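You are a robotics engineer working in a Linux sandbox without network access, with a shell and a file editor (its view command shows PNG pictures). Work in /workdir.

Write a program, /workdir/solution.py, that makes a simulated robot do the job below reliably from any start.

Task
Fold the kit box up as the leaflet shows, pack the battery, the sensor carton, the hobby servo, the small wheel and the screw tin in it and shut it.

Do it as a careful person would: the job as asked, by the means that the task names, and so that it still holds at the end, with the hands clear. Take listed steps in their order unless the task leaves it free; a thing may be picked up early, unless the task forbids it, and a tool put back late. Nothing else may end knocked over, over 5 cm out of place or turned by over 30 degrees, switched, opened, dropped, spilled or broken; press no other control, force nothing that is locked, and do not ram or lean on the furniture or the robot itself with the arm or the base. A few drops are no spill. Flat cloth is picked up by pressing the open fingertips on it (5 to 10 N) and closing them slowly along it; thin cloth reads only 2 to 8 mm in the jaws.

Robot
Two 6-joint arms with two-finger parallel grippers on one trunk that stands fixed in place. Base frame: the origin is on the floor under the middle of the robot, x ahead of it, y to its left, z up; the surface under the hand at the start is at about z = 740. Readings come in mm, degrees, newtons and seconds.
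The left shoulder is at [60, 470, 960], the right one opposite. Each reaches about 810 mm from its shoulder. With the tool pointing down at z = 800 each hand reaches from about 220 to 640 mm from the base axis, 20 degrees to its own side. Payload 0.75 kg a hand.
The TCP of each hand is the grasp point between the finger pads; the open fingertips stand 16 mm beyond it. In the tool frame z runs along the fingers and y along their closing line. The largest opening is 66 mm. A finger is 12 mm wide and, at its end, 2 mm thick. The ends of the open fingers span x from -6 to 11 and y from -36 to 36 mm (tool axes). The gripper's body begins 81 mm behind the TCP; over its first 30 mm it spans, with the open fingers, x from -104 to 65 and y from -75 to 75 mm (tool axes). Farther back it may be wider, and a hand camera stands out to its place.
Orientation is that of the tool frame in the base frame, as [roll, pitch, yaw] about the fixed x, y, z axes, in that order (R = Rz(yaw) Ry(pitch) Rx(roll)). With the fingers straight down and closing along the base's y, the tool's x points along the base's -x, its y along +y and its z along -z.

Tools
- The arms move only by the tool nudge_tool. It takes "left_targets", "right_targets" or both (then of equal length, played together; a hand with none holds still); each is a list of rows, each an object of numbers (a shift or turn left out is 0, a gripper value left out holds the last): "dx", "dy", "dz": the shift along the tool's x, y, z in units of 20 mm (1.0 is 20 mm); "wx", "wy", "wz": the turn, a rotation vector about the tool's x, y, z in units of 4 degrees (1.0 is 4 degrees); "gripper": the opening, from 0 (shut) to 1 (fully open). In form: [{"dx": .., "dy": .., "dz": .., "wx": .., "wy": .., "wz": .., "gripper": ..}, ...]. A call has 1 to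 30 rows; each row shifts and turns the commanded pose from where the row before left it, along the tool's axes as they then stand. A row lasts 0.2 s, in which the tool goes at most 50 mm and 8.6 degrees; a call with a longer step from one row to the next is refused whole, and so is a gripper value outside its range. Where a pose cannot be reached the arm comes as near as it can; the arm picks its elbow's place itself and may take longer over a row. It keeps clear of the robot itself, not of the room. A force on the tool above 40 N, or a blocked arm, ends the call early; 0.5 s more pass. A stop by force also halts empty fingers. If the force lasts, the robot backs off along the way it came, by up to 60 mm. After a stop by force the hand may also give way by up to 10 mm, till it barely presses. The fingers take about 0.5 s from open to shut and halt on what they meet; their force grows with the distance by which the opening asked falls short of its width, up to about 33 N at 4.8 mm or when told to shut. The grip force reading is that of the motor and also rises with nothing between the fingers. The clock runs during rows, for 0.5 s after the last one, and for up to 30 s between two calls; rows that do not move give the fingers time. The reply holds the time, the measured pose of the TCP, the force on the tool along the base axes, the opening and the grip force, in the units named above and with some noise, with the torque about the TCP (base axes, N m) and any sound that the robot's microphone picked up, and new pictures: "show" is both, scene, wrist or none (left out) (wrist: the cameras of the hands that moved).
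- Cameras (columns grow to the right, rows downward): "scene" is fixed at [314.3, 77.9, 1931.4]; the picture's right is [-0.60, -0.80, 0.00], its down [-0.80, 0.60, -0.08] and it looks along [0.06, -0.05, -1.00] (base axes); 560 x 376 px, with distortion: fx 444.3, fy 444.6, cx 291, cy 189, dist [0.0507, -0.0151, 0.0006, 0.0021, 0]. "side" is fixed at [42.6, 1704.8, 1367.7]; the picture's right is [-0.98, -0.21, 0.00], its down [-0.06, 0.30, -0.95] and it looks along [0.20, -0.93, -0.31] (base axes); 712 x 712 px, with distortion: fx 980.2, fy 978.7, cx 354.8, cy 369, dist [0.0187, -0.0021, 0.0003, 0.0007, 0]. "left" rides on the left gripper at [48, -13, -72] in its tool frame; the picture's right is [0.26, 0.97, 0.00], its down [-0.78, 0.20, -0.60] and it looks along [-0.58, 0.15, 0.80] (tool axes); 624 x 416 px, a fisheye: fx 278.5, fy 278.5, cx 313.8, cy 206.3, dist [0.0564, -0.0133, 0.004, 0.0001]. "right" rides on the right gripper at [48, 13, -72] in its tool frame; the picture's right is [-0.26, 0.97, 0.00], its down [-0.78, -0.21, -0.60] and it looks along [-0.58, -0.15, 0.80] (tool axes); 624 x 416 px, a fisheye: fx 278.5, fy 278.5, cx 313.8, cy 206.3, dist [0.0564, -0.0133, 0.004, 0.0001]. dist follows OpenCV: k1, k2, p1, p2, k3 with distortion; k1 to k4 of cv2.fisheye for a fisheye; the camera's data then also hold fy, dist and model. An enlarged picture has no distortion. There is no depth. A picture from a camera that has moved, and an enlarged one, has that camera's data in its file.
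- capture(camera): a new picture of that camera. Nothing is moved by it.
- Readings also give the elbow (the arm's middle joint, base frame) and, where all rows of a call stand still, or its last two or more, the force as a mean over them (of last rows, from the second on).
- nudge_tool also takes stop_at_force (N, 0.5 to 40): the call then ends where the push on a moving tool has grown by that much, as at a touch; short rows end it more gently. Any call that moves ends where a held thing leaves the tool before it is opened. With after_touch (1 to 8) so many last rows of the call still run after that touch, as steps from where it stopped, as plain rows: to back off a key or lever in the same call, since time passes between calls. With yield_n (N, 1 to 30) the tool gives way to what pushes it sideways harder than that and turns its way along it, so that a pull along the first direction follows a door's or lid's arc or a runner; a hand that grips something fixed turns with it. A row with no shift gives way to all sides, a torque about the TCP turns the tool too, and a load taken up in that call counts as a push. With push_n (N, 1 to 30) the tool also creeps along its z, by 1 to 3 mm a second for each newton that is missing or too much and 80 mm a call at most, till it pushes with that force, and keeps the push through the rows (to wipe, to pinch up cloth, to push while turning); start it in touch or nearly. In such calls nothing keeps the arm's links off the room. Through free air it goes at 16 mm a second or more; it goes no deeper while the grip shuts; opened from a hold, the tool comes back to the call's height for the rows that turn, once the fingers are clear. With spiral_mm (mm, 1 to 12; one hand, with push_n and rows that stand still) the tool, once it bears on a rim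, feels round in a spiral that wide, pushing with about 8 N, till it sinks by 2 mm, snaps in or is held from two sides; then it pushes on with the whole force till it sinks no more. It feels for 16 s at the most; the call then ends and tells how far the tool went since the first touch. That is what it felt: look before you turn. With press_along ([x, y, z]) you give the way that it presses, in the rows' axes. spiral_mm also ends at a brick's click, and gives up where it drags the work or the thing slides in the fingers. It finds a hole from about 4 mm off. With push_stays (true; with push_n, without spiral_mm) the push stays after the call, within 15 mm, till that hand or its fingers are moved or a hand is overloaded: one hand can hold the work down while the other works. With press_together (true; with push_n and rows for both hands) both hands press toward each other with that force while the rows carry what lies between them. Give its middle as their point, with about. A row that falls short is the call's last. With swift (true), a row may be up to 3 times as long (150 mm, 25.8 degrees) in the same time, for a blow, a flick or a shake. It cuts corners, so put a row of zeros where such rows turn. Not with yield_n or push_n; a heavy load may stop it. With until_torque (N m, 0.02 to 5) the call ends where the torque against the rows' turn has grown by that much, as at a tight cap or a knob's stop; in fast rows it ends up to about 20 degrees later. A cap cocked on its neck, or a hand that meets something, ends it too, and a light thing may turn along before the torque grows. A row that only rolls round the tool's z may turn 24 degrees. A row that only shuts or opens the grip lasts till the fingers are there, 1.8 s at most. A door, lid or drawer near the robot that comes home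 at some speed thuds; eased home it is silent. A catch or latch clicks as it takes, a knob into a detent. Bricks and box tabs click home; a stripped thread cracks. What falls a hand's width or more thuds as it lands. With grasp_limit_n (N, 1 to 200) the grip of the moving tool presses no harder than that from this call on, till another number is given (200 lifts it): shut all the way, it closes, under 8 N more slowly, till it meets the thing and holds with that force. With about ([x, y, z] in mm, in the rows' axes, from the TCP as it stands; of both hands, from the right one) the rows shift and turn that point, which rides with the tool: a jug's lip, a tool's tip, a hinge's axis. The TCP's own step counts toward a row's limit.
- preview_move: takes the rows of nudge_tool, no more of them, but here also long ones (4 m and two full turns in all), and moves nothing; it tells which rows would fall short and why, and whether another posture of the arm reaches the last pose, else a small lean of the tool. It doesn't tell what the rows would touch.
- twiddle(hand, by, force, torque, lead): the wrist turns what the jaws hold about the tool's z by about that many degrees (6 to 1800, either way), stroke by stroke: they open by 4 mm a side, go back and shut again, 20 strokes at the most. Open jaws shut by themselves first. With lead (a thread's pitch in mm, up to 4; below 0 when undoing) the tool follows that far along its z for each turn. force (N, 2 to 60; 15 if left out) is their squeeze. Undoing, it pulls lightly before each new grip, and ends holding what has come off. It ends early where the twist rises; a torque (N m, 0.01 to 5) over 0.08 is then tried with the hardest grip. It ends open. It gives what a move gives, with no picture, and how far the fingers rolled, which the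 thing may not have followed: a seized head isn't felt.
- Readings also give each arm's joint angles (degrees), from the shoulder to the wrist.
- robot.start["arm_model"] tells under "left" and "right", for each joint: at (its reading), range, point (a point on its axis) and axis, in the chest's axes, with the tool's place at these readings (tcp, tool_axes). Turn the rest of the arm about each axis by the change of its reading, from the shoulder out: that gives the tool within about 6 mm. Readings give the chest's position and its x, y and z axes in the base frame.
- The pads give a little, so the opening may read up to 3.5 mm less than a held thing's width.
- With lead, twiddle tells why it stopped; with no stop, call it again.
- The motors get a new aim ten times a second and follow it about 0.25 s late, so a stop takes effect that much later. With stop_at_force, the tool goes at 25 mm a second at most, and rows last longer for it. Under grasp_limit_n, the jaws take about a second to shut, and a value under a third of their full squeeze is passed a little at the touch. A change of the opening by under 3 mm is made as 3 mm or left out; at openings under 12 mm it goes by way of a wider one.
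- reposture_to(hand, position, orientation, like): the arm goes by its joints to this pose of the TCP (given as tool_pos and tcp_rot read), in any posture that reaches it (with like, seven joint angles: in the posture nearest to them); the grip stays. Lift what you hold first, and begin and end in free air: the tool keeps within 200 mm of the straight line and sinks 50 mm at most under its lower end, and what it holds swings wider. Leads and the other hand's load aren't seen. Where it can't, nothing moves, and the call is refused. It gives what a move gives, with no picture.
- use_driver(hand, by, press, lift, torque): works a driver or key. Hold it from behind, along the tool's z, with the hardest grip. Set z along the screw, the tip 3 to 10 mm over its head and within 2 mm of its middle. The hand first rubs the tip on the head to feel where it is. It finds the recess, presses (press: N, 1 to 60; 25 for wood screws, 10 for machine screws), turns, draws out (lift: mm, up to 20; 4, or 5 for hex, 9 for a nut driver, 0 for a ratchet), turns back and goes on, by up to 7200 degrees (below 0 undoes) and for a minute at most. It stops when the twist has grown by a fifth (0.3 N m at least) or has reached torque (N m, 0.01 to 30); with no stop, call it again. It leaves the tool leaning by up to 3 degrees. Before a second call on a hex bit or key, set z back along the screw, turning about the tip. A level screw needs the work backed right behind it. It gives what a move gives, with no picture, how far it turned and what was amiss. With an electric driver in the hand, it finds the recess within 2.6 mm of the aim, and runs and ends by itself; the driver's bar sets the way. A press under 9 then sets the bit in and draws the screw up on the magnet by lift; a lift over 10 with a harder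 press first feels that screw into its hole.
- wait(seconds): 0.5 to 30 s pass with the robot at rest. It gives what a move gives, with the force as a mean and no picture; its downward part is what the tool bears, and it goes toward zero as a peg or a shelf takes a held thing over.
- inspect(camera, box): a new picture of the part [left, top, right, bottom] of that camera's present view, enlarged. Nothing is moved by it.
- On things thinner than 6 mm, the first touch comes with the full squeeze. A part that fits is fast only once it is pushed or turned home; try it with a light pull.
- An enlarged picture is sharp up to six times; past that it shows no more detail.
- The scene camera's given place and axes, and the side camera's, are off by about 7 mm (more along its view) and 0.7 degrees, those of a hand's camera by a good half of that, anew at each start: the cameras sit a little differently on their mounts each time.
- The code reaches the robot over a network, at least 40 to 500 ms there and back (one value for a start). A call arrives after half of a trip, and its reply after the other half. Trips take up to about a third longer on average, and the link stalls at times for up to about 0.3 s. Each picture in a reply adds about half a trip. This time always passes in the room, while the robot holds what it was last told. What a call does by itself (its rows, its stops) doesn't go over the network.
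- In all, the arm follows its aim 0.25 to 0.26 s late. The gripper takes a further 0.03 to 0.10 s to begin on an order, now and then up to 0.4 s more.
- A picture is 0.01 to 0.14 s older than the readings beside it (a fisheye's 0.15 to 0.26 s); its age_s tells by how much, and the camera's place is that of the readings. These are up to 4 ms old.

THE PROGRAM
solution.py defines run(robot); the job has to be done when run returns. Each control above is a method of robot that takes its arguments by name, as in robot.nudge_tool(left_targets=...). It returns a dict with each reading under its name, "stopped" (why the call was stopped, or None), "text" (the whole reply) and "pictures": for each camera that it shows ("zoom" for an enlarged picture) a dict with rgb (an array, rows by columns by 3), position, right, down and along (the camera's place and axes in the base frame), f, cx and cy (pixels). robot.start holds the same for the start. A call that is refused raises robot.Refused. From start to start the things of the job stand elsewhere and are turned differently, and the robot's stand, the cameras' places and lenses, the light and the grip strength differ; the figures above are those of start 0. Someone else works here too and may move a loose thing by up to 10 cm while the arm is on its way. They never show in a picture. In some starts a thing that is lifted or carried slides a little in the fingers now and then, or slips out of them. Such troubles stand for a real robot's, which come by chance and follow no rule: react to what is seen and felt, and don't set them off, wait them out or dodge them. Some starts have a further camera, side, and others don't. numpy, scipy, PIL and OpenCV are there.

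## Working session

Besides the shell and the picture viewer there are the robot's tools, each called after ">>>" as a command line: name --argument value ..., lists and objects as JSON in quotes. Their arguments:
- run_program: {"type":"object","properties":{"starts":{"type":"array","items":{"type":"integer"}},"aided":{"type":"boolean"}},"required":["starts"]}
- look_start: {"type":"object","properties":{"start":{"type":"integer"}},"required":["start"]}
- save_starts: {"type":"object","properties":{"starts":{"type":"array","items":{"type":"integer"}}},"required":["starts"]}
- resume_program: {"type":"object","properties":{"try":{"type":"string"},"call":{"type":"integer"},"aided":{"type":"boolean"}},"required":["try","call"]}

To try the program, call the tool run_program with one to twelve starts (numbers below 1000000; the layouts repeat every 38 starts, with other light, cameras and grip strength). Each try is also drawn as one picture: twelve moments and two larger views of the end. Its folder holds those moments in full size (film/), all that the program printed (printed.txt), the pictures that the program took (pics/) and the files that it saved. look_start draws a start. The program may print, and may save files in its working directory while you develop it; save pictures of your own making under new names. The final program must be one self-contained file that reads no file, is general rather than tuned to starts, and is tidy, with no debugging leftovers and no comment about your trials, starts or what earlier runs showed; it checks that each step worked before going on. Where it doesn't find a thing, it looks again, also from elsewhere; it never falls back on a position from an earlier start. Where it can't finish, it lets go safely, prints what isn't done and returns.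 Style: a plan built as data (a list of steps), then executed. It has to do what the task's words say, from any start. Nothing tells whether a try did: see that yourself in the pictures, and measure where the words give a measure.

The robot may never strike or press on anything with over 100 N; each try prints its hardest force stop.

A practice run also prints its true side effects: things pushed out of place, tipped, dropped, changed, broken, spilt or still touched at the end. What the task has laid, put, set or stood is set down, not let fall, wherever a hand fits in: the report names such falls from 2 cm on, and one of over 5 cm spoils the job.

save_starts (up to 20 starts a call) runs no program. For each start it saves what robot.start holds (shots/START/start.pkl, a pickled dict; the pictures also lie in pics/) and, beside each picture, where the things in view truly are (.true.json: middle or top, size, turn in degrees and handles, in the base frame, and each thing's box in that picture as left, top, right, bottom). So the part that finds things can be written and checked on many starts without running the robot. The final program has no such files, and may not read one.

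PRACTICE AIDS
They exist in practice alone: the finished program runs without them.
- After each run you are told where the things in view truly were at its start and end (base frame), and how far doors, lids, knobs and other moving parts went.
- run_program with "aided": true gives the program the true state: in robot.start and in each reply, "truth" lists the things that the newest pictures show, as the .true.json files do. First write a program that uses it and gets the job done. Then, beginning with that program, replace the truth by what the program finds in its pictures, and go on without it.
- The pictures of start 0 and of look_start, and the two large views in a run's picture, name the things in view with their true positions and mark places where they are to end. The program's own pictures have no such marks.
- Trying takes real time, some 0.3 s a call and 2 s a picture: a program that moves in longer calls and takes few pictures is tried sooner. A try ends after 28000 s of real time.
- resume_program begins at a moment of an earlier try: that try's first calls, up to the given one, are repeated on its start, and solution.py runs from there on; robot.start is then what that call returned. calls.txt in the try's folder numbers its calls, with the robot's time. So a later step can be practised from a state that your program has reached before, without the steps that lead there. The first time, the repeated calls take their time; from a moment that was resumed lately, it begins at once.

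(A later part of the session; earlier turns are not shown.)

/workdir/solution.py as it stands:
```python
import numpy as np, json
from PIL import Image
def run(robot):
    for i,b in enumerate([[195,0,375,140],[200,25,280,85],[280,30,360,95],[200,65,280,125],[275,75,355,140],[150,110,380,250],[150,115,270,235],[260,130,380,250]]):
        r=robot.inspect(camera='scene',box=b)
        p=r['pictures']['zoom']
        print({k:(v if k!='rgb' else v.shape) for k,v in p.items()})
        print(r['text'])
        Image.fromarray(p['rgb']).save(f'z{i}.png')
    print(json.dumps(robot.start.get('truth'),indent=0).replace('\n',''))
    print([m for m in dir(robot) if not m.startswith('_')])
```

```bash
cd /workdir; ls -R runs/003_start6 | head -60; cat runs/003_start6/calls.txt; head -c 1500 runs/003_start6/printed.txt
```

```text
runs/003_start6:
calls.txt
film
film.png
pics
printed.txt
solution.py
z0.png
z1.png
z2.png
z3.png
z4.png
z5.png
z6.png
z7.png

runs/003_start6/film:
00_0s.png
01_0s.png
02_0s.png
03_0s.png
04_0s.png
05_0s.png
06_1s.png
07_1s.png
08_1s.png
09_1s.png
10_1s.png
11_1s.png

runs/003_start6/pics:
000_left.json
000_left.png
000_right.json
000_right.png
000_scene.json
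000_scene.png
000_side.json
000_side.png
001_zoom.json
001_zoom.png
002_zoom.json
002_zoom.png
003_zoom.json
003_zoom.png
004_zoom.json
004_zoom.png
005_zoom.json
005_zoom.png
006_zoom.json
006_zoom.png
007_zoom.json
007_zoom.png
008_zoom.json
008_zoom.png
1 0.1 s inspect
2 0.3 s inspect
3 0.5 s inspect
4 0.7 s inspect
5 0.8 s inspect
6 1.0 s inspect
7 1.2 s inspect
8 1.4 s inspect
{'position': array([  11. , -227.5, 1900.2]), 'right': array([ 0.4522, -0.8919,  0.    ]), 'down': array([-0.8228, -0.4172, -0.3859]), 'along': array([ 0.3442,  0.1745, -0.9225]), 'f': 1205.0, 'cx': 296.4, 'cy': 507.7, 'age_s': 0.046, 'rgb': (375, 560, 3)}
2.71 times; it has an f, cx and cy of its own
{'position': array([  11. , -227.5, 1900.2]), 'right': array([ 0.4522, -0.8919,  0.    ]), 'down': array([-0.8228, -0.4172, -0.3859]), 'along': array([ 0.3442,  0.1745, -0.9225]), 'f': 2813.3, 'cx': 601.9, 'cy': 1030.7, 'age_s': 0.103, 'rgb': (375, 560, 3)}
6.33 times; it has an f, cx and cy of its own
{'position': array([  11. , -227.5, 1900.2]), 'right': array([ 0.4522, -0.8919,  0.    ]), 'down': array([-0.8228, -0.4172, -0.3859]), 'along': array([ 0.3442,  0.1745, -0.9225]), 'f': 2591.1, 'cx': 112.1, 'cy': 920.6, 'age_s': 0.083, 'rgb': (375, 560, 3)}
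5.83 times; it has an f, cx and cy of its own
{'position': array([  11. , -227.5, 1900.2]), 'right': array([ 0.4522, -0.8919,  0.    ]), 'down': array([-0.8228, -0.4172, -0.3859]), 'along': array([ 0.3442,  0.1745, -0.9225]), 'f': 2797.9, 'cx': 600.4, 'cy': 777.1, 'age_s': 0.083, 'rgb': (375, 560, 3)}
6.29 times; it has an f, cx and cy of its own
{'position': array([  11. , -227.5, 1900.2]), 'right': array([ 0.4522, -0.8919,  0.    ]), 'down': array([-0.8228, -0.4172, -0.3859]), 'along': array([ 0.3442,  0.1745, -0.9225]), 'f': 2578.0, 'cx': 141.2, 'cy': 658.5, 'age_s': 0.083, 'rgb': (375, 560, 3)}
5.80 times; it has an f, cx an
```

```bash
cd /workdir; python3 -c "
from PIL import Image
d='runs/003_start6/'
ims=[Image.open(d+f'z{i}.png') for i in range(8)]
print([i.size for i in ims])
W=Image.new('RGB',(1120,900))
for j in range(4): W.paste(ims[1+j],(560*(j%2),450*(j//2)))
W.resize((1680,1350),Image.LANCZOS).save('tmp/a.png')
ims[0].resize((ims[0].width*2,ims[0].height*2),Image.LANCZOS).save('tmp/b.png')
"

```

```text
[(560, 375), (560, 375), (560, 375), (560, 375), (560, 375), (560, 375), (560, 375), (560, 375)]
```

View /workdir/tmp/a.png

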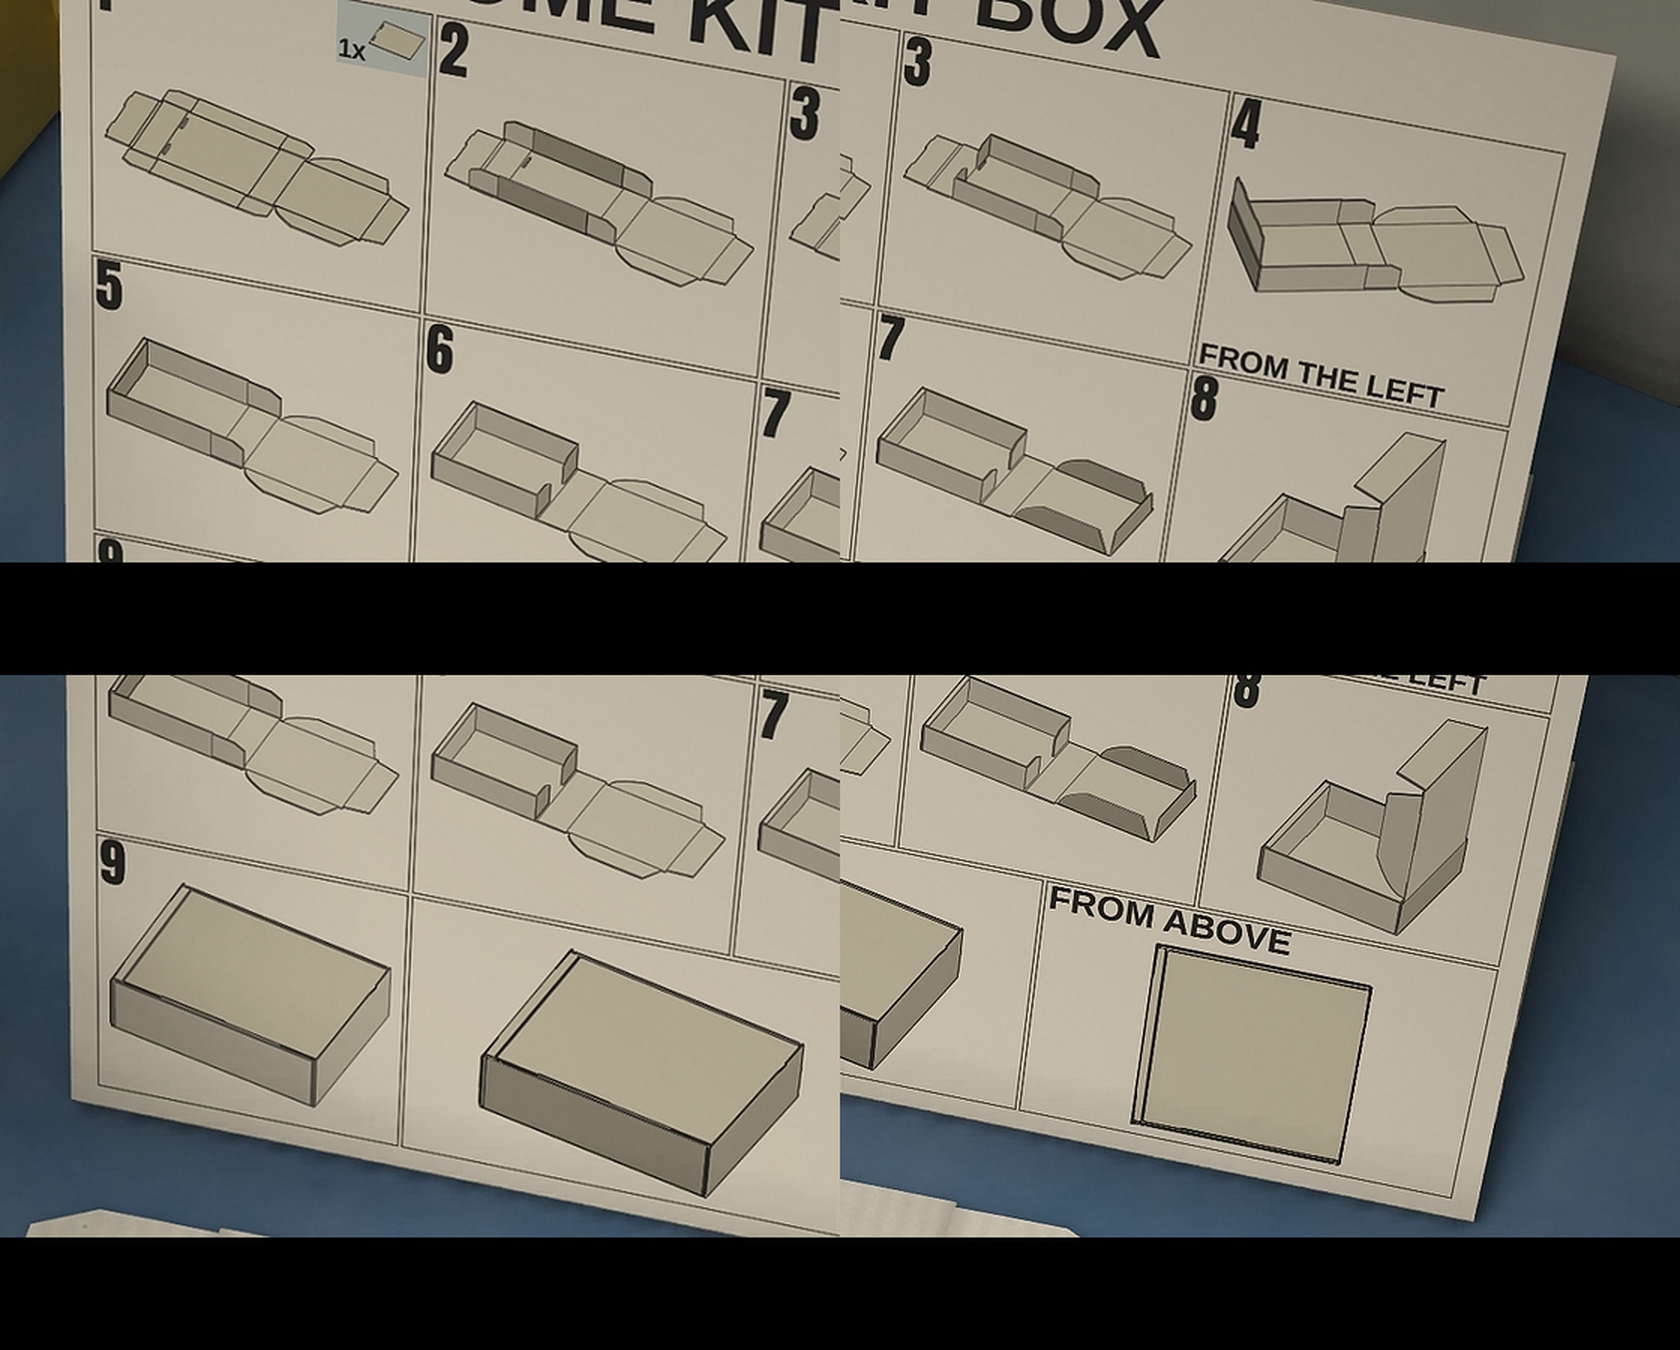

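```bash
cd /workdir; python3 -c "
from PIL import Image
d='runs/003_start6/'
ims=[Image.open(d+f'z{i}.png') for i in range(8)]
W=Image.new('RGB',(1120,750))
for j in range(3): W.paste(ims[5+j],(560*(j%2),375*(j//2)))
W.resize((1680,1125),Image.LANCZOS).save('tmp/a.png')
"
python3 -c "
import pickle, json, glob, numpy as np
np.set_printoptions(precision=1,suppress=True,linewidth=200)
G={}
for i in range(38):
    T={}
    for f in glob.glob(f'shots/{i}/pics/*.true.json'):
        for t in json.load(open(f))['things']: T[t['name']]=t
    s=pickle.load(open(f'shots/{i}/start.pkl','rb'))
    b=T['kit box']; 
    print(i,b['centre'],b['yaw'],b['size'],'|',[ (T[n]['centre'][:2] if n in T else None) for n in ['battery','sensor carton','hobby servo','small wheel','screw tin']])
    print('     scene',s['pictures']['scene']['position'],s['pictures']['scene']['f'],'side',s['pictures']['side']['position'] if 'side' in s['pictures'] else None, s['chest position'], s['arm_model']['left']['point'][1], s['arm_model']['right']['point'][1])
    a=np.radians(b['yaw']); R=np.array([[np.cos(a),-np.sin(a),0],[np.sin(a),np.cos(a),0],[0,0,1]]); c=np.array(b['centre']); c[2]=740
    for n,t in T.items():
        if 'moves' in t:
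            G.setdefault(n,[]).append(np.r_[R.T@(np.array(t['centre'])-c),R.T@(np.array(t['pivot'])-c),R.T@np.array(t['axis']),R.T@(np.array(t['handles'][0])-c) if 'handles' in t else np.zeros(3)])
for n,g in G.items():
    g=np.array(g); print(n,len(g),g.mean(0), g.std(0).max().round(1))
"

```

```text
0 [410.0, 48.0, 741.0] 179.0 [183.0, 193.0, 3.0] | [[540.0, 304.0], [483.0, 406.0], [301.0, 436.0], [341.0, -412.0], [435.0, -381.0]]
     scene [ 314.3   77.9 1931.4] 444.3 side [  42.6 1704.8 1367.7] [0.1, 0.0, 960.2] [60.0, 470.0, 0.0] [60.0, -470.0, 0.0]
1 [373.0, 34.0, 741.0] 168.0 [183.0, 193.0, 3.0] | [[309.0, 475.0], [578.0, 318.0], [338.0, 389.0], [364.0, -425.0], [546.0, -292.0]]
     scene [ 629.1   28.7 1832.4] 504.5 side [    7.2 -1173.2  1315.7] [0.0, 0.1, 960.0] [60.0, 470.0, 0.0] [60.0, -470.0, 0.0]
2 [428.0, 11.0, 741.0] -176.0 [183.0, 193.0, 3.0] | [[359.0, 315.0], [464.0, 290.0], [284.0, 198.0], [283.0, -407.0], [374.0, -395.0]]
     scene [  41.3  105.7 1732.4] 354.9 side [  -7.9 1118.3 1111.4] [0.1, 0.1, 959.9] [60.0, 470.0, 0.0] [60.0, -470.0, 0.0]
3 [486.0, 12.0, 741.0] -167.0 [183.0, 193.0, 3.0] | [[362.0, 390.0], [636.0, 255.0], [553.0, 316.0], [549.0, -454.0], [426.0, -387.0]]
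     scene [ 167.5 -221.2 1799.1] 364.4 side [  -86.6 -1119.5  1390.6] [0.0, 0.0, 959.9] [60.0, 470.0, 0.0] [60.0, -470.0, 0.0]
4 [440.0, 23.0, 741.0] -165.0 [183.0, 193.0, 3.0] | [[398.0, 322.0], [635.0, 277.0], [522.0, 360.0], [311.0, -393.0], [403.0, -504.0]]
     scene [  90.5 -423.4 2170.4] 398.5 side [  408.9 -1001.3  1288.5] [-0.0, -0.0, 960.0] [60.0, 470.0, 0.0] [60.0, -470.0, 0.0]
5 [346.0, 77.0, 741.0] 158.0 [183.0, 193.0, 3.0] | [[372.0, 367.0], [466.0, 323.0], [284.0, 376.0], [291.0, -413.0], [449.0, -484.0]]
     scene [ 342.8 -176.1 1874. ] 290.0 side [ -112.4 -1606.2  1495.7] [0.1, -0.1, 960.1] [60.0, 470.0, 0.0] [60.0, -470.0, 0.0]
6 [407.0, 153.0, 741.0] -166.0 [183.0, 193.0, 3.0] | [[252.0, 477.0], [481.0, 454.0], [307.0, 605.0], [272.0, -225.0], [451.0, -281.0]]
     scene [  11.  -227.5 1900.2] 444.7 side [  11.7 -933.2 1237.2] [-0.1, 0.1, 959.8] [60.0, 470.0, 0.0] [60.0, -470.0, 0.0]
7 [349.0, 122.0, 741.0] 161.0 [183.0, 193.0, 3.0] | [[258.0, 368.0], [585.0, 357.0], [459.0, 443.0], [549.0, -320.0], [580.0, -233.0]]
     scene [  -8.8  -35.9 1770.9] 486.5 side [ 130.8  957.  1066.3] [0.1, 0.1, 959.9] [60.0, 470.0, 0.0] [60.0, -470.0, 0.0]
8 [391.0, 44.0, 741.0] 177.0 [183.0, 193.0, 3.0] | [[597.0, 263.0], [495.0, 368.0], [348.0, 368.0], [443.0, -421.0], [580.0, -333.0]]
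     scene [ 127.3  395.  2147.8] 481.3 side [ 230.   933.4 1073.7] [0.0, -0.2, 959.9] [60.0, 470.0, 0.0] [60.0, -470.0, 0.0]
9 [416.0, 80.0, 741.0] -166.0 [183.0, 193.0, 3.0] | [[313.0, 374.0], [431.0, 493.0], [337.0, 461.0], [352.0, -392.0], [471.0, -357.0]]
     scene [ 278.8 -265.  1801.7] 337.8 side [  202.7 -1574.4  1367.7] [-0.0, -0.0, 960.1] [60.0, 470.0, 0.0] [60.0, -470.0, 0.0]
10 [367.0, 125.0, 741.0] -168.0 [183.0, 193.0, 3.0] | [[425.0, 408.0], [520.0, 355.0], [290.0, 399.0], [289.0, -426.0], [299.0, -337.0]]
     scene [ 127.4  -70.6 1859.3] 304.6 side [ -11.3 1204.7 1298.4] [-0.1, -0.1, 959.8] [60.0, 470.0, 0.0] [60.0, -470.0, 0.0]
11 [385.0, 176.0, 741.0] 178.0 [183.0, 193.0, 3.0] | [[512.0, 483.0], [362.0, 506.0], [224.0, 496.0], [270.0, -242.0], [439.0, -257.0]]
     scene [ 201.7   26.8 1822.7] 412.4 side [ 325.4 -759.1 1205.4] [0.1, -0.0, 960.1] [60.0, 470.0, 0.0] [60.0, -470.0, 0.0]
12 [378.0, 51.0, 741.0] 166.0 [183.0, 193.0, 3.0] | [[474.0, 414.0], [383.0, 353.0], [237.0, 262.0], [294.0, -408.0], [537.0, -496.0]]
     scene [-103.6  177.4 2193.1] 482.8 side [ 185.4 1253.7 1326.8] [0.1, 0.1, 960.1] [60.0, 470.0, 0.0] [60.0, -470.0, 0.0]
13 [359.0, 54.0, 741.0] 164.0 [183.0, 193.0, 3.0] | [[633.0, 260.0], [437.0, 447.0], [515.0, 286.0], [241.0, -423.0], [366.0, -459.0]]
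     scene [ 605.7    9.8 1905.8] 433.0 side [  256.4 -1000.4  1149.4] [0.0, 0.0, 959.9] [60.0, 470.0, 0.0] [60.0, -470.0, 0.0]
14 [380.0, -32.0, 741.0] -175.0 [183.0, 193.0, 3.0] | [[428.0, 256.0], [538.0, 208.0], [287.0, 377.0], [315.0, -499.0], [432.0, -519.0]]
     scene [ 174.4  -40.3 1868.2] 321.1 side [  67.8 -967.4 1176.8] [0.0, 0.0, 960.0] [60.0, 470.0, 0.0] [60.0, -470.0, 0.0]
15 [362.0, 133.0, 741.0] 177.0 [183.0, 193.0, 3.0] | [[450.0, 559.0], [306.0, 393.0], [510.0, 344.0], [255.0, -309.0], [597.0, -202.0]]
     scene [  96.4  102.8 1820.5] 511.8 side [  -0.  1338.3 1189.7] [-0.1, 0.0, 959.9] [60.0, 470.0, 0.0] [60.0, -470.0, 0.0]
16 [474.0, -54.0, 741.0] 4.0 [183.0, 193.0, 3.0] | [[458.0, 367.0], [593.0, 356.0], [351.0, 405.0], [423.0, -364.0], [615.0, -302.0]]
     scene [ 306.1 -288.7 1757.8] 325.1 side [ 322.6 -839.7 1173.7] [-0.1, -0.1, 959.9] [60.0, 470.0, 0.0] [60.0, -470.0, 0.0]
17 [425.0, 171.0, 741.0] 173.0 [183.0, 193.0, 3.0] | [[368.0, 614.0], [344.0, 503.0], [578.0, 409.0], [288.0, -301.0], [559.0, -276.0]]
     scene [ 175.3   60.7 1851.5] 462.9 side [  90.6 1041.9 1162.9] [0.0, 0.1, 960.0] [60.0, 470.0, 0.0] [60.0, -470.0, 0.0]
18 [379.0, 17.0, 741.0] 164.0 [183.0, 193.0, 3.0] | [[686.0, 201.0], [447.0, 329.0], [354.0, 357.0], [413.0, -456.0], [250.0, -398.0]]
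     scene [ 525.7 -132.5 1856.2] 454.9 side [  57.1 -901.2 1233.8] [-0.0, -0.0, 960.0] [60.0, 470.0, 0.0] [60.0, -470.0, 0.0]
19 [434.0, 55.0, 741.0] -167.0 [183.0, 193.0, 3.0] | [[542.0, 333.0], [643.0, 337.0], [395.0, 401.0], [485.0, -440.0], [588.0, -351.0]]
     scene [ 152.5  -80.9 2179.8] 511.8 side [ 220.   825.5 1273.9] [-0.0, 0.0, 960.2] [60.0, 470.0, 0.0] [60.0, -470.0, 0.0]
20 [426.0, 135.0, 741.0] 150.0 [183.0, 193.0, 3.0] | [[297.0, 400.0], [550.0, 409.0], [448.0, 400.0], [291.0, -328.0], [432.0, -332.0]]
     scene [ 174.  -228.7 1740.3] 357.3 side [ 215.  -781.8 1217.4] [0.2, -0.0, 959.9] [60.0, 470.0, 0.0] [60.0, -470.0, 0.0]
21 [330.0, 4.0, 741.0] -176.0 [183.0, 193.0, 3.0] | [[435.0, 346.0], [283.0, 450.0], [291.0, 320.0], [457.0, -415.0], [259.0, -491.0]]
     scene [ -69.4   48.8 1836.8] 399.3 side [ -184.7 -1164.8  1417.7] [0.1, 0.0, 960.1] [60.0, 470.0, 0.0] [60.0, -470.0, 0.0]
22 [429.0, 70.0, 741.0] 171.0 [183.0, 193.0, 3.0] | [[365.0, 445.0], [641.0, 297.0], [608.0, 443.0], [433.0, -469.0], [604.0, -312.0]]
     scene [ 407.1 -110.1 1886.4] 296.0 side [ 207.5  906.2 1138.6] [0.0, -0.2, 960.0] [60.0, 470.0, 0.0] [60.0, -470.0, 0.0]
23 [388.0, -22.0, 741.0] 158.0 [183.0, 193.0, 3.0] | [[496.0, 399.0], [345.0, 375.0], [249.0, 221.0], [376.0, -478.0], [252.0, -434.0]]
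     scene [ -60.4  -22.  1814. ] 473.3 side [ -245.7 -1122.3  1428.7] [0.0, -0.1, 960.0] [60.0, 470.0, 0.0] [60.0, -470.0, 0.0]
24 [407.0, 127.0, 741.0] -176.0 [183.0, 193.0, 3.0] | [[467.0, 461.0], [660.0, 325.0], [316.0, 459.0], [365.0, -388.0], [567.0, -302.0]]
     scene [ -63.2 -110.1 2170.5] 511.8 side [ 159.   980.2 1109.6] [-0.0, -0.0, 960.0] [60.0, 470.0, 0.0] [60.0, -470.0, 0.0]
25 [354.0, 150.0, 741.0] -178.0 [183.0, 193.0, 3.0] | [[370.0, 424.0], [422.0, 522.0], [481.0, 387.0], [281.0, -290.0], [373.0, -337.0]]
     scene [ 481.2  152.  1848.8] 394.0 side [-106.7 1211.5 1375.6] [-0.1, 0.1, 960.0] [60.0, 470.0, 0.0] [60.0, -470.0, 0.0]
26 [471.0, 142.0, 741.0] 168.0 [183.0, 193.0, 3.0] | [[345.0, 443.0], [468.0, 542.0], [558.0, 435.0], [562.0, -297.0], [324.0, -390.0]]
     scene [ 270.1    3.6 1952.7] 497.2 side [ 113.6 -909.5 1117. ] [-0.0, 0.1, 960.2] [60.0, 470.0, 0.0] [60.0, -470.0, 0.0]
27 [493.0, 69.0, 741.0] 161.0 [183.0, 193.0, 3.0] | [[441.0, 408.0], [642.0, 329.0], [390.0, 314.0], [506.0, -363.0], [607.0, -431.0]]
     scene [ 312.9   92.1 1847.4] 326.4 side [ 431.2 1242.  1275.9] [-0.1, 0.1, 959.9] [60.0, 470.0, 0.0] [60.0, -470.0, 0.0]
28 [410.0, 100.0, 741.0] 157.0 [183.0, 193.0, 3.0] | [[602.0, 284.0], [393.0, 406.0], [479.0, 385.0], [298.0, -429.0], [436.0, -412.0]]
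     scene [ 628.4   49.6 2163.2] 511.8 side [ 122.5 -853.6 1168.2] [-0.1, 0.0, 960.0] [60.0, 470.0, 0.0] [60.0, -470.0, 0.0]
29 [427.0, 59.0, 741.0] -175.0 [183.0, 193.0, 3.0] | [[477.0, 355.0], [601.0, 319.0], [730.0, 236.0], [432.0, -441.0], [313.0, -299.0]]
     scene [ 270.6  -16.4 1807.1] 354.5 side [ 248.5  786.8 1224.6] [0.2, -0.0, 959.9] [60.0, 470.0, 0.0] [60.0, -470.0, 0.0]
30 [467.0, 163.0, 741.0] 173.0 [183.0, 193.0, 3.0] | [[387.0, 580.0], [495.0, 482.0], [317.0, 533.0], [354.0, -270.0], [532.0, -266.0]]
     scene [ 385.6   48.5 2229.5] 466.1 side [ 185.3 1442.6 1125.7] [0.0, 0.0, 960.0] [60.0, 470.0, 0.0] [60.0, -470.0, 0.0]
31 [329.0, 48.0, 741.0] 166.0 [183.0, 193.0, 3.0] | [[341.0, 312.0], [496.0, 259.0], [264.0, 382.0], [449.0, -327.0], [443.0, -408.0]]
     scene [  65.8  -35.1 1807. ] 440.9 side [ 228.9 -896.5 1173.9] [0.0, -0.1, 960.0] [60.0, 470.0, 0.0] [60.0, -470.0, 0.0]
32 [373.0, 77.0, 741.0] 150.0 [183.0, 193.0, 3.0] | [[381.0, 442.0], [504.0, 413.0], [245.0, 517.0], [346.0, -332.0], [429.0, -372.0]]
     scene [ 492.5  203.4 2273.1] 511.8 side [  47.6 1321.  1470.2] [-0.1, -0.1, 960.0] [60.0, 470.0, 0.0] [60.0, -470.0, 0.0]
33 [370.0, -22.0, 741.0] 177.0 [183.0, 193.0, 3.0] | [[520.0, 248.0], [500.0, 388.0], [299.0, 259.0], [472.0, -421.0], [626.0, -257.0]]
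     scene [ 382.6   68.3 1841.4] 375.4 side [ 188.3  861.4 1184.7] [-0.0, 0.1, 960.0] [60.0, 470.0, 0.0] [60.0, -470.0, 0.0]
34 [427.0, 87.0, 741.0] 174.0 [183.0, 193.0, 3.0] | [[496.0, 342.0], [500.0, 442.0], [330.0, 379.0], [472.0, -437.0], [645.0, -208.0]]
     scene [ 131.9 -372.  2136.1] 511.8 side [ 403.9 -869.  1297.7] [0.2, -0.1, 960.0] [60.0, 470.0, 0.0] [60.0, -470.0, 0.0]
35 [489.0, 211.0, 741.0] 160.0 [183.0, 193.0, 3.0] | [[596.0, 436.0], [555.0, 569.0], [428.0, 490.0], [410.0, -302.0], [297.0, -195.0]]
     scene [-101.4  127.5 2146.8] 511.8 side [ -21.3  951.2 1249.6] [-0.1, -0.3, 959.9] [60.0, 470.0, 0.0] [60.0, -470.0, 0.0]
36 [427.0, -110.0, 741.0] 27.0 [183.0, 193.0, 3.0] | [[519.0, 293.0], [442.0, 448.0], [244.0, 313.0], [431.0, -508.0], [364.0, -365.0]]
     scene [ 197.5  137.4 1887. ] 335.6 side [ 305.6  935.2 1166.2] [0.1, -0.1, 960.1] [60.0, 470.0, 0.0] [60.0, -470.0, 0.0]
37 [394.0, -15.0, 741.0] 145.0 [183.0, 193.0, 3.0] | [[263.0, 417.0], [386.0, 287.0], [245.0, 219.0], [344.0, -450.0], [489.0, -290.0]]
     scene [  11.6  -32.7 1803.1] 463.4 side [ 131.8  823.9 1272.9] [0.0, -0.1, 960.0] [60.0, 470.0, 0.0] [60.0, -470.0, 0.0]
kit box right back ear 33 [118.  122.7   1.  118.7  93.2   1.    1.    0.    0.  113.6 145.4   1. ] 0.7
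kit box back wall 36 [ -0.1 123.3   1.   -0.1  96.6   1.    1.    0.    0.    0.    0.    0. ] 0.7
kit box right lid wing 28 [107.7 244.8   1.   86.9 241.4   1.    0.   -1.    0.  123.8 257.2   1. ] 1.2
kit box lid 32 [ -0.2 241.3   1.   -0.1 149.6   1.    1.    0.    0.    0.    0.    0. ] 1.0
kit box right side 28 [118.3   0.1   1.   91.6   0.1   1.    0.   -1.    0.    0.    0.    0. ] 0.7
kit box wall top 30 [   0.3 -153.1    1.     0.2 -149.6    1.    -1.    -0.     0.     0.     0.     0. ] 0.9
kit box front wall 31 [   0.3 -123.2    1.     0.2  -96.6    1.    -1.    -0.     0.     0.     0.     0. ] 0.9
kit box inner wall 28 [   0.3 -182.4    1.     0.4 -156.3    1.    -1.    -0.     0.     0.3 -200.6    1. ] 1.1
kit box right front ear 32 [ 118.1 -122.4    1.   118.9  -93.2    1.    -1.    -0.     0.   113.8 -145.2    1. ] 0.8
kit box left front ear 15 [-117.9 -122.7    1.  -118.6  -93.3    1.    -1.    -0.     0.  -107.3 -145.3    1. ] 0.9
kit box left side 10 [-118.4   -0.2    1.   -91.7   -0.2    1.    -0.     1.     0.     0.     0.     0. ] 0.7
kit box left back ear 15 [-118.3  122.2    1.  -119.    92.9    1.     1.     0.     0.  -107.8  144.9    1. ] 0.9
kit box left lid wing 13 [-108.5  244.5    1.   -87.5  241.2    1.    -0.     1.     0.  -124.5  256.9    1. ] 1.2
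kit box lid flap 10 [ -0.1 354.6   1.    0.  332.4   1.    1.   -0.    0.   -0.  369.3   1. ] 1.3
```

View /workdir/tmp/a.png

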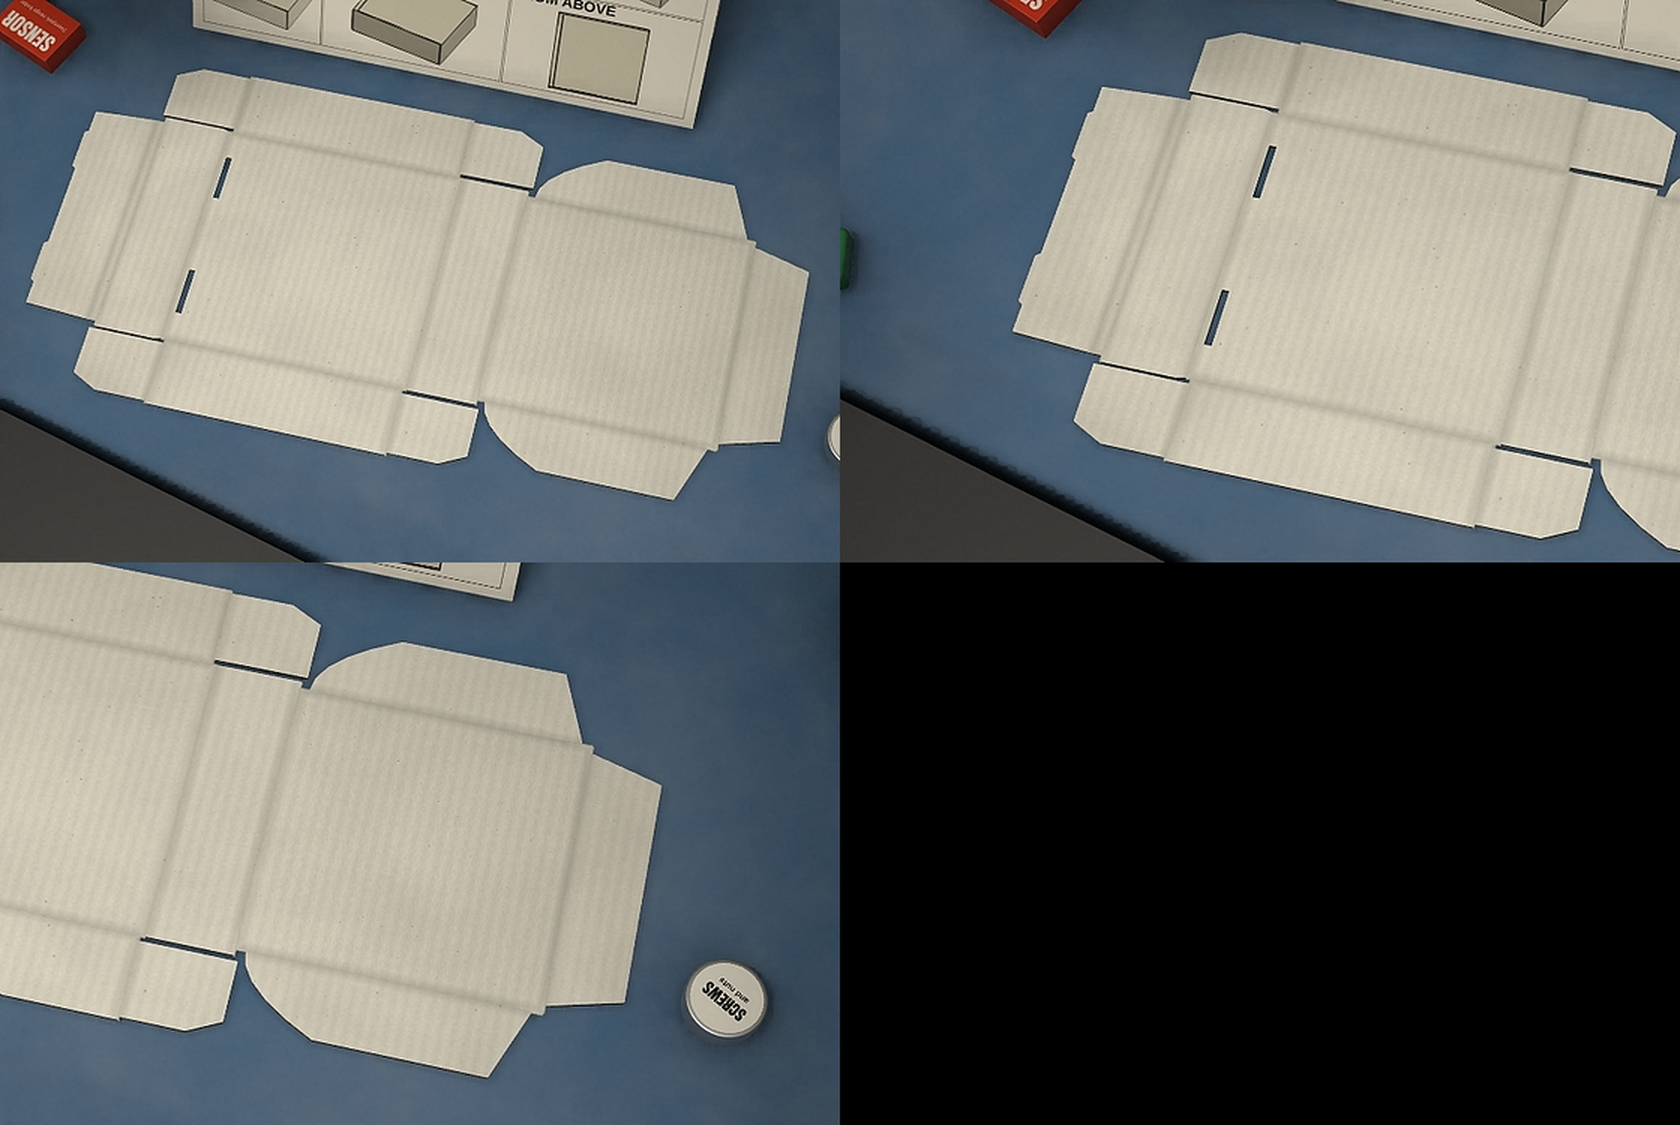

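```bash
cd /workdir; mkdir -p dev; cat > dev/lib0.py <<'EOF'
import numpy as np, json, time, os
from scipy.spatial.transform import Rotation as Rot
from PIL import Image
np.set_printoptions(precision=1,suppress=True,linewidth=200)
DOWN=np.diag([-1.,1,-1])
def Rz(a): return Rot.from_euler('z',a,degrees=True).as_matrix()
def Ry(a): return Rot.from_euler('y',a,degrees=True).as_matrix()
def Rx(a): return Rot.from_euler('x',a,degrees=True).as_matrix()
def rv(R): return Rot.from_matrix(R).as_rotvec(degrees=True)
class Bot:
    def __init__(s,robot):
        s.robot=robot; s.r=robot.start; s.n=0; s.cmd={}
        for h in ('left','right'): s.cmd[h]=s.pose(h)
        s.log=open('log.jsonl','w'); s.rec('start')
    def rec(s,tag):
        d={k:v for k,v in s.r.items() if k not in('pictures','text')}
        d['n']=s.n; d['tag']=tag; d['cmd']={h:[c[0].tolist(),c[1].tolist()] for h,c in s.cmd.items()}
        s.log.write(json.dumps(d)+'\n'); s.log.flush()
    def pose(s,h):
        return np.array(s.r[h+'_tool_pos'],float),Rot.from_euler('xyz',s.r[h+'_tcp_rot'],degrees=True).as_matrix()
    def call(s,name,**k):
        r=getattr(s.robot,name)(**k); s.n+=1
        if 'left_tool_pos' in r: s.r=r
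        return r
    def move(s,tag='',speed=40,turn=7,hold=0,**k):
        tg={h:k.pop(h) for h in('left','right') if h in k}
        gr={h:k.pop(h+'_grip',None) for h in ('left','right')}
        n=1
        for h,(p,R) in tg.items():
            n=max(n,int(np.ceil(np.linalg.norm(p-s.cmd[h][0])/speed)),int(np.ceil(np.linalg.norm(rv(s.cmd[h][1].T@R))/turn)))
        rows={}
        for h,(p,R) in tg.items():
            p0,R0=s.cmd[h]; w=rv(R0.T@R)/n; dR=Rot.from_rotvec(w,degrees=True).as_matrix(); d=(np.array(p,float)-p0)/n; rr=[]; Rc=R0
            for i in range(n):
                t=Rc.T@d/20; row=dict(dx=t[0],dy=t[1],dz=t[2],wx=w[0]/4,wy=w[1]/4,wz=w[2]/4)
                row={a:float(b) for a,b in row.items()}
                if gr[h] is not None: row['gripper']=gr[h]
                rr.append(row); Rc=Rc@dR
            rr+=[{'dx':0.}]*hold
            rows[h+'_targets']=rr; s.cmd[h]=(np.array(p,float),R)
        t=time.time()
        r=s.call('nudge_tool',**rows,**k); s.rec(tag)
        for h in tg:
            p,R=s.pose(h)
            print(s.n,tag,h,'t',r['clock'],'p',p,'err',p-s.cmd[h][0],'rot',rv(R@s.cmd[h][1].T),'F',r[h+'_force'],'w',r[h+'_gripper_width'],r['stopped'] or '','real %.1f'%(time.time()-t))
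        return r
def project(pic,P):
    d=np.array(P,float)-pic['position']
    return np.array([pic['cx']+pic['f']*(d@pic['right'])/(d@pic['along']),pic['cy']+pic['f']*(d@pic['down'])/(d@pic['along'])])
def zoom_at(b,cam,P,half):
    pic=b.robot.start['pictures'][cam]; u=project(pic,P); k=half*pic['f']/np.linalg.norm(np.array(P)-pic['position']); H,W=pic['rgb'].shape[:2]
    box=[max(0,u[0]-k),max(0,u[1]-k*H/W),min(W,u[0]+k),min(H,u[1]+k*H/W)]
    return b.call('inspect',camera=cam,box=[int(x) for x in box])
EOF
cat > dev/e1.py <<'EOF'
def run(robot):
    print(os.getcwd(), os.path.exists('/workdir/dev/lib0.py'), os.cpu_count())
    b=Bot(robot)
    L=b.cmd['left'][0].copy(); R0=b.cmd['left'][1]
    for i in range(3): b.move('still',left=(L,R0))
    for d in ([0,0,20],[0,0,-20],[0,0,0],[20,0,0],[-20,0,0],[0,0,0],[0,20,0],[0,-20,0],[0,0,0],[0,0,1],[0,0,2],[0,0,4],[0,0,6],[0,0,8],[0,0,10]):
        b.move('d%s'%d,left=(L+d,R0))
    r=b.call('wait',seconds=2); print(r['text'])
    b.move('away',left=(np.array([300,480,1000.]),DOWN),right=(np.array([300,-480,1000.]),DOWN),show='both')
    print(b.r['text'])
    c=np.array([373,34,741.])
    Rb=Rz(168)
    for y in (-150,0,150,300):
        zoom_at(b,'scene',c+Rb@[0,y,0],230)
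    for y in (-160,-70,110,200,320):
        for x in (-80,80): zoom_at(b,'scene',c+Rb@[x,y,0],110)
    for yaw in (0,90):
      for g in (1.,0.):
        b.move('side',right=(np.array([350,-400,900.]),Rz(yaw)@DOWN),right_grip=g,hold=3,show='wrist')
        zoom_at(b,'side',b.pose('right')[0]+[0,0,70],130)
        zoom_at(b,'side',b.pose('right')[0]+[0,0,20],55)
EOF
cat dev/lib0.py dev/e1.py > solution.py
```

```text
(no output)
```

>>> run_program --starts '[1]' --aided true

```text
start 1: the program ran to its end; ended at 31 s after 46 calls; force stops 0; side effects: none; picture: runs/004_start1/film.png
truly, at the start (base frame, mm): kit box middle [373.0, 34.0, 741.0], turned 168.0 degrees; battery middle [309.0, 475.0, 749.0], turned -81.0 degrees; kit box inside top [372.0, 32.0, 743.0], turned 168.0 degrees; sensor carton middle [578.0, 318.0, 750.0], turned 172.0 degrees; hobby servo middle [338.0, 389.0, 750.0], turned -110.0 degrees; small wheel middle [364.0, -425.0, 750.0], turned -38.0 degrees; screw tin middle [546.0, -292.0, 750.0], turned 117.0 degrees; kit box right front ear middle [283.0, 178.0, 741.0], turned to -0.0 degrees (shut 90.0, open 0.0); kit box right back ear middle [232.0, -62.0, 741.0], turned to 0.0 degrees (shut 90.0, open 0.0); kit box back wall middle [347.0, -87.0, 741.0], turned to -0.0 degrees (shut 90.0, open 0.0); kit box front wall middle [398.0, 154.0, 741.0], turned to -0.0 degrees (shut 90.0, open 0.0); kit box wall top middle [404.0, 184.0, 741.0], turned to -0.0 degrees (shut 90.0, open 0.0); kit box inner wall middle [411.0, 212.0, 741.0], turned to -0.0 degrees (shut 90.0, open 0.0); kit box right side middle [257.0, 58.0, 741.0], turned to 0.0 degrees (shut 90.0, open 0.0); kit box right lid wing middle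 [216.0, -183.0, 741.0], turned to 0.0 degrees (shut 90.0, open 0.0); kit box lid middle [323.0, -202.0, 741.0], turned to 0.0 degrees (shut 90.0, open 0.0)
truly, at the end (base frame, mm): kit box middle [373.0, 34.0, 741.0], turned 168.0 degrees; battery middle [309.0, 475.0, 749.0], turned -81.0 degrees; kit box inside top [372.0, 32.0, 743.0], turned 168.0 degrees; sensor carton middle [578.0, 318.0, 750.0], turned 172.0 degrees; hobby servo middle [338.0, 389.0, 750.0], turned -110.0 degrees; small wheel middle [364.0, -425.0, 750.0], turned -38.0 degrees; screw tin middle [546.0, -292.0, 750.0], turned 117.0 degrees; kit box lid flap middle [299.0, -313.0, 741.0], turned to 0.0 degrees (shut 90.0, open 0.0); kit box left lid wing middle [428.0, -228.0, 741.0], turned to 0.0 degrees (shut 90.0, open 0.0); kit box lid middle [323.0, -202.0, 741.0], turned to 0.0 degrees (shut 90.0, open 0.0); kit box right lid wing middle [216.0, -183.0, 741.0], turned to 0.0 degrees (shut 90.0, open 0.0); kit box left back ear middle [463.0, -110.0, 741.0], turned to 0.0 degrees (shut 90.0, open 0.0); kit box back wall middle [347.0, -87.0, 741.0], turned to -0.0 degrees (shut 90.0, open 0.0); kit box inner wall middle [411.0, 212.0, 741.0], turned to -0.0 degrees (shut 90.0, open 0.0); kit box right back ear middle [232.0, -62.0, 741.0], turned to 0.0 degrees (shut 90.0, open 0.0); kit box right front ear middle [283.0, 178.0, 741.0], turned to -0.0 degrees (shut 90.0, open 0.0)
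truly, parts that move: kit box right front ear turns from 90 (shut) to 0 (open) degrees: -0 at the start, -0 to -0 on the way, -0 at the end; kit box right back ear turns from 90 (shut) to 0 (open) degrees: 0 at the start, 0 to 0 on the way, 0 at the end; kit box back wall turns from 90 (shut) to 0 (open) degrees: -0 at the start, -0 to -0 on the way, -0 at the end; kit box front wall turns from 90 (shut) to 0 (open) degrees: -0 at the start, -0 to -0 on the way, -0 at the end; kit box wall top turns from 90 (shut) to 0 (open) degrees: -0 at the start, -0 to -0 on the way, -0 at the end; kit box inner wall turns from 90 (shut) to 0 (open) degrees: -0 at the start, -0 to -0 on the way, -0 at the end; kit box right side turns from 90 (shut) to 0 (open) degrees: 0 at the start, 0 to 0 on the way, 0 at the end; kit box right lid wing turns from 90 (shut) to 0 (open) degrees: 0 at the start, 0 to 0 on the way, 0 at the end
.5] rot [0.8 0.6 0.1] F [0.5, 0.0, -1.5] w 66.0  real 0.5
18 d[0, 0, 10] left t 14.1 p [ 312.1  165.  1046.9] err [-0.1 -0.9 -8. ] rot [0.9 0.7 0.1] F [0.4, 0.8, -1.9] w 66.0  real 0.4
clock: 16.6
left_tool_pos: [312.1, 164.8, 1048.0]
left_tcp_rot: [178.5, -1.2, 179.9]
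left_force: [0.2, 0.1, -1.3]
left_mean force: [0.31, -0.49, -1.41]
left_ft_torque: [-0.04, -0.07, 0.03]
left_gripper_width: 66.0
left_gripper_force: 0.1
left_joint angles: [50.4, 8.4, 0.0, 81.8, 0.0, 91.8, 50.2]
left_elbow: [125.2, 391.0, 1247.8]
right_tool_pos: [285.2, -44.6, 1047.3]
right_tcp_rot: [-179.2, -0.4, -179.8]
right_force: [-0.5, 0.6, 0.1]
right_mean force: [-0.23, -0.47, -0.19]
right_ft_torque: [0.01, -0.01, 0.03]
right_gripper_width: 66.0
right_gripper_force: 0.0
right_joint angles: [62.1, 26.7, 0.0, 54.4, 0.0, 99.8, 61.8]
right_elbow: [148.0, -304.0, 1200.8]
chest position: [0.0, 0.1, 960.0]
chest axes: [[1.0, 0.0, 0.0], [0.0, 1.0, 0.0], [0.0, 0.0, 1.0]]
20 away left t 19.4 p [301.8 478.  999.3] err [ 1.8 -2.  -0.7] rot [-0.5  0.4  0.1] F [2.9, 0.8, 0.3] w 66.0  real 3.4
20 away right t 19.4 p [ 301.2 -477.   998.7] err [ 1.2  3.  -1.3] rot [ 0.9  0.4 -0.2] F [2.7, -0.2, 0.8] w 66.0  real 3.4
clock: 19.4
left_tool_pos: [301.8, 478.0, 999.3]
left_tcp_rot: [-179.5, -0.4, -179.9]
left_force: [2.9, 0.8, 0.3]
left_ft_torque: [-0.04, 0.05, -0.02]
left_gripper_width: 66.0
left_gripper_force: 0.0
left_joint angles: [-2.3, -20.6, 0.0, 122.7, 0.5, 78.4, -2.4]
left_elbow: [9.9, 468.0, 1261.9]
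right_tool_pos: [301.2, -477.0, 998.7]
right_tcp_rot: [179.1, -0.4, 179.8]
right_force: [2.7, -0.2, 0.8]
right_ft_torque: [-0.02, 0.12, 0.01]
right_gripper_width: 66.0
right_gripper_force: 0.0
right_joint angles: [-2.4, -20.7, 0.0, 122.9, 0.9, 78.3, -2.5]
right_elbow: [10.1, -468.1, 1261.9]
left joints allow a turn about the tool's z of: [170.0, -170.0]
right joints allow a turn about the tool's z of: [170.0, -170.0]
chest position: [0.0, 0.1, 960.0]
chest axes: [[1.0, 0.0, 0.0], [0.0, 1.0, 0.0], [0.0, 0.0, 1.0]]
35 side right t 22.8 p [ 346.6 -397.6  900.5] err [-3.4  2.4  0.5] rot [ 0.7  0.4 -0. ] F [-2.6, 0.4, -0.4] w 66.0  real 1.4
38 side right t 24.9 p [ 346.6 -396.9  900.8] err [-3.4  3.1  0.8] rot [ 1.   0.4 -0. ] F [-1.4, 0.3, -0.1] w 0.0  real 1.4
41 side right t 28.9 p [ 348.1 -397.3  899.9] err [-1.9  2.7 -0.1] rot [ 0.9  0.2 -0.4] F [-1.1, 0.1, -0.9] w 66.0  real 2.7
44 side right t 30.9 p [ 348.4 -397.   900. ] err [-1.6  3.   0. ] rot [0.9 0.1 0. ] F [-0.5, 0.0, -0.4] w 0.0  real 1.4
```

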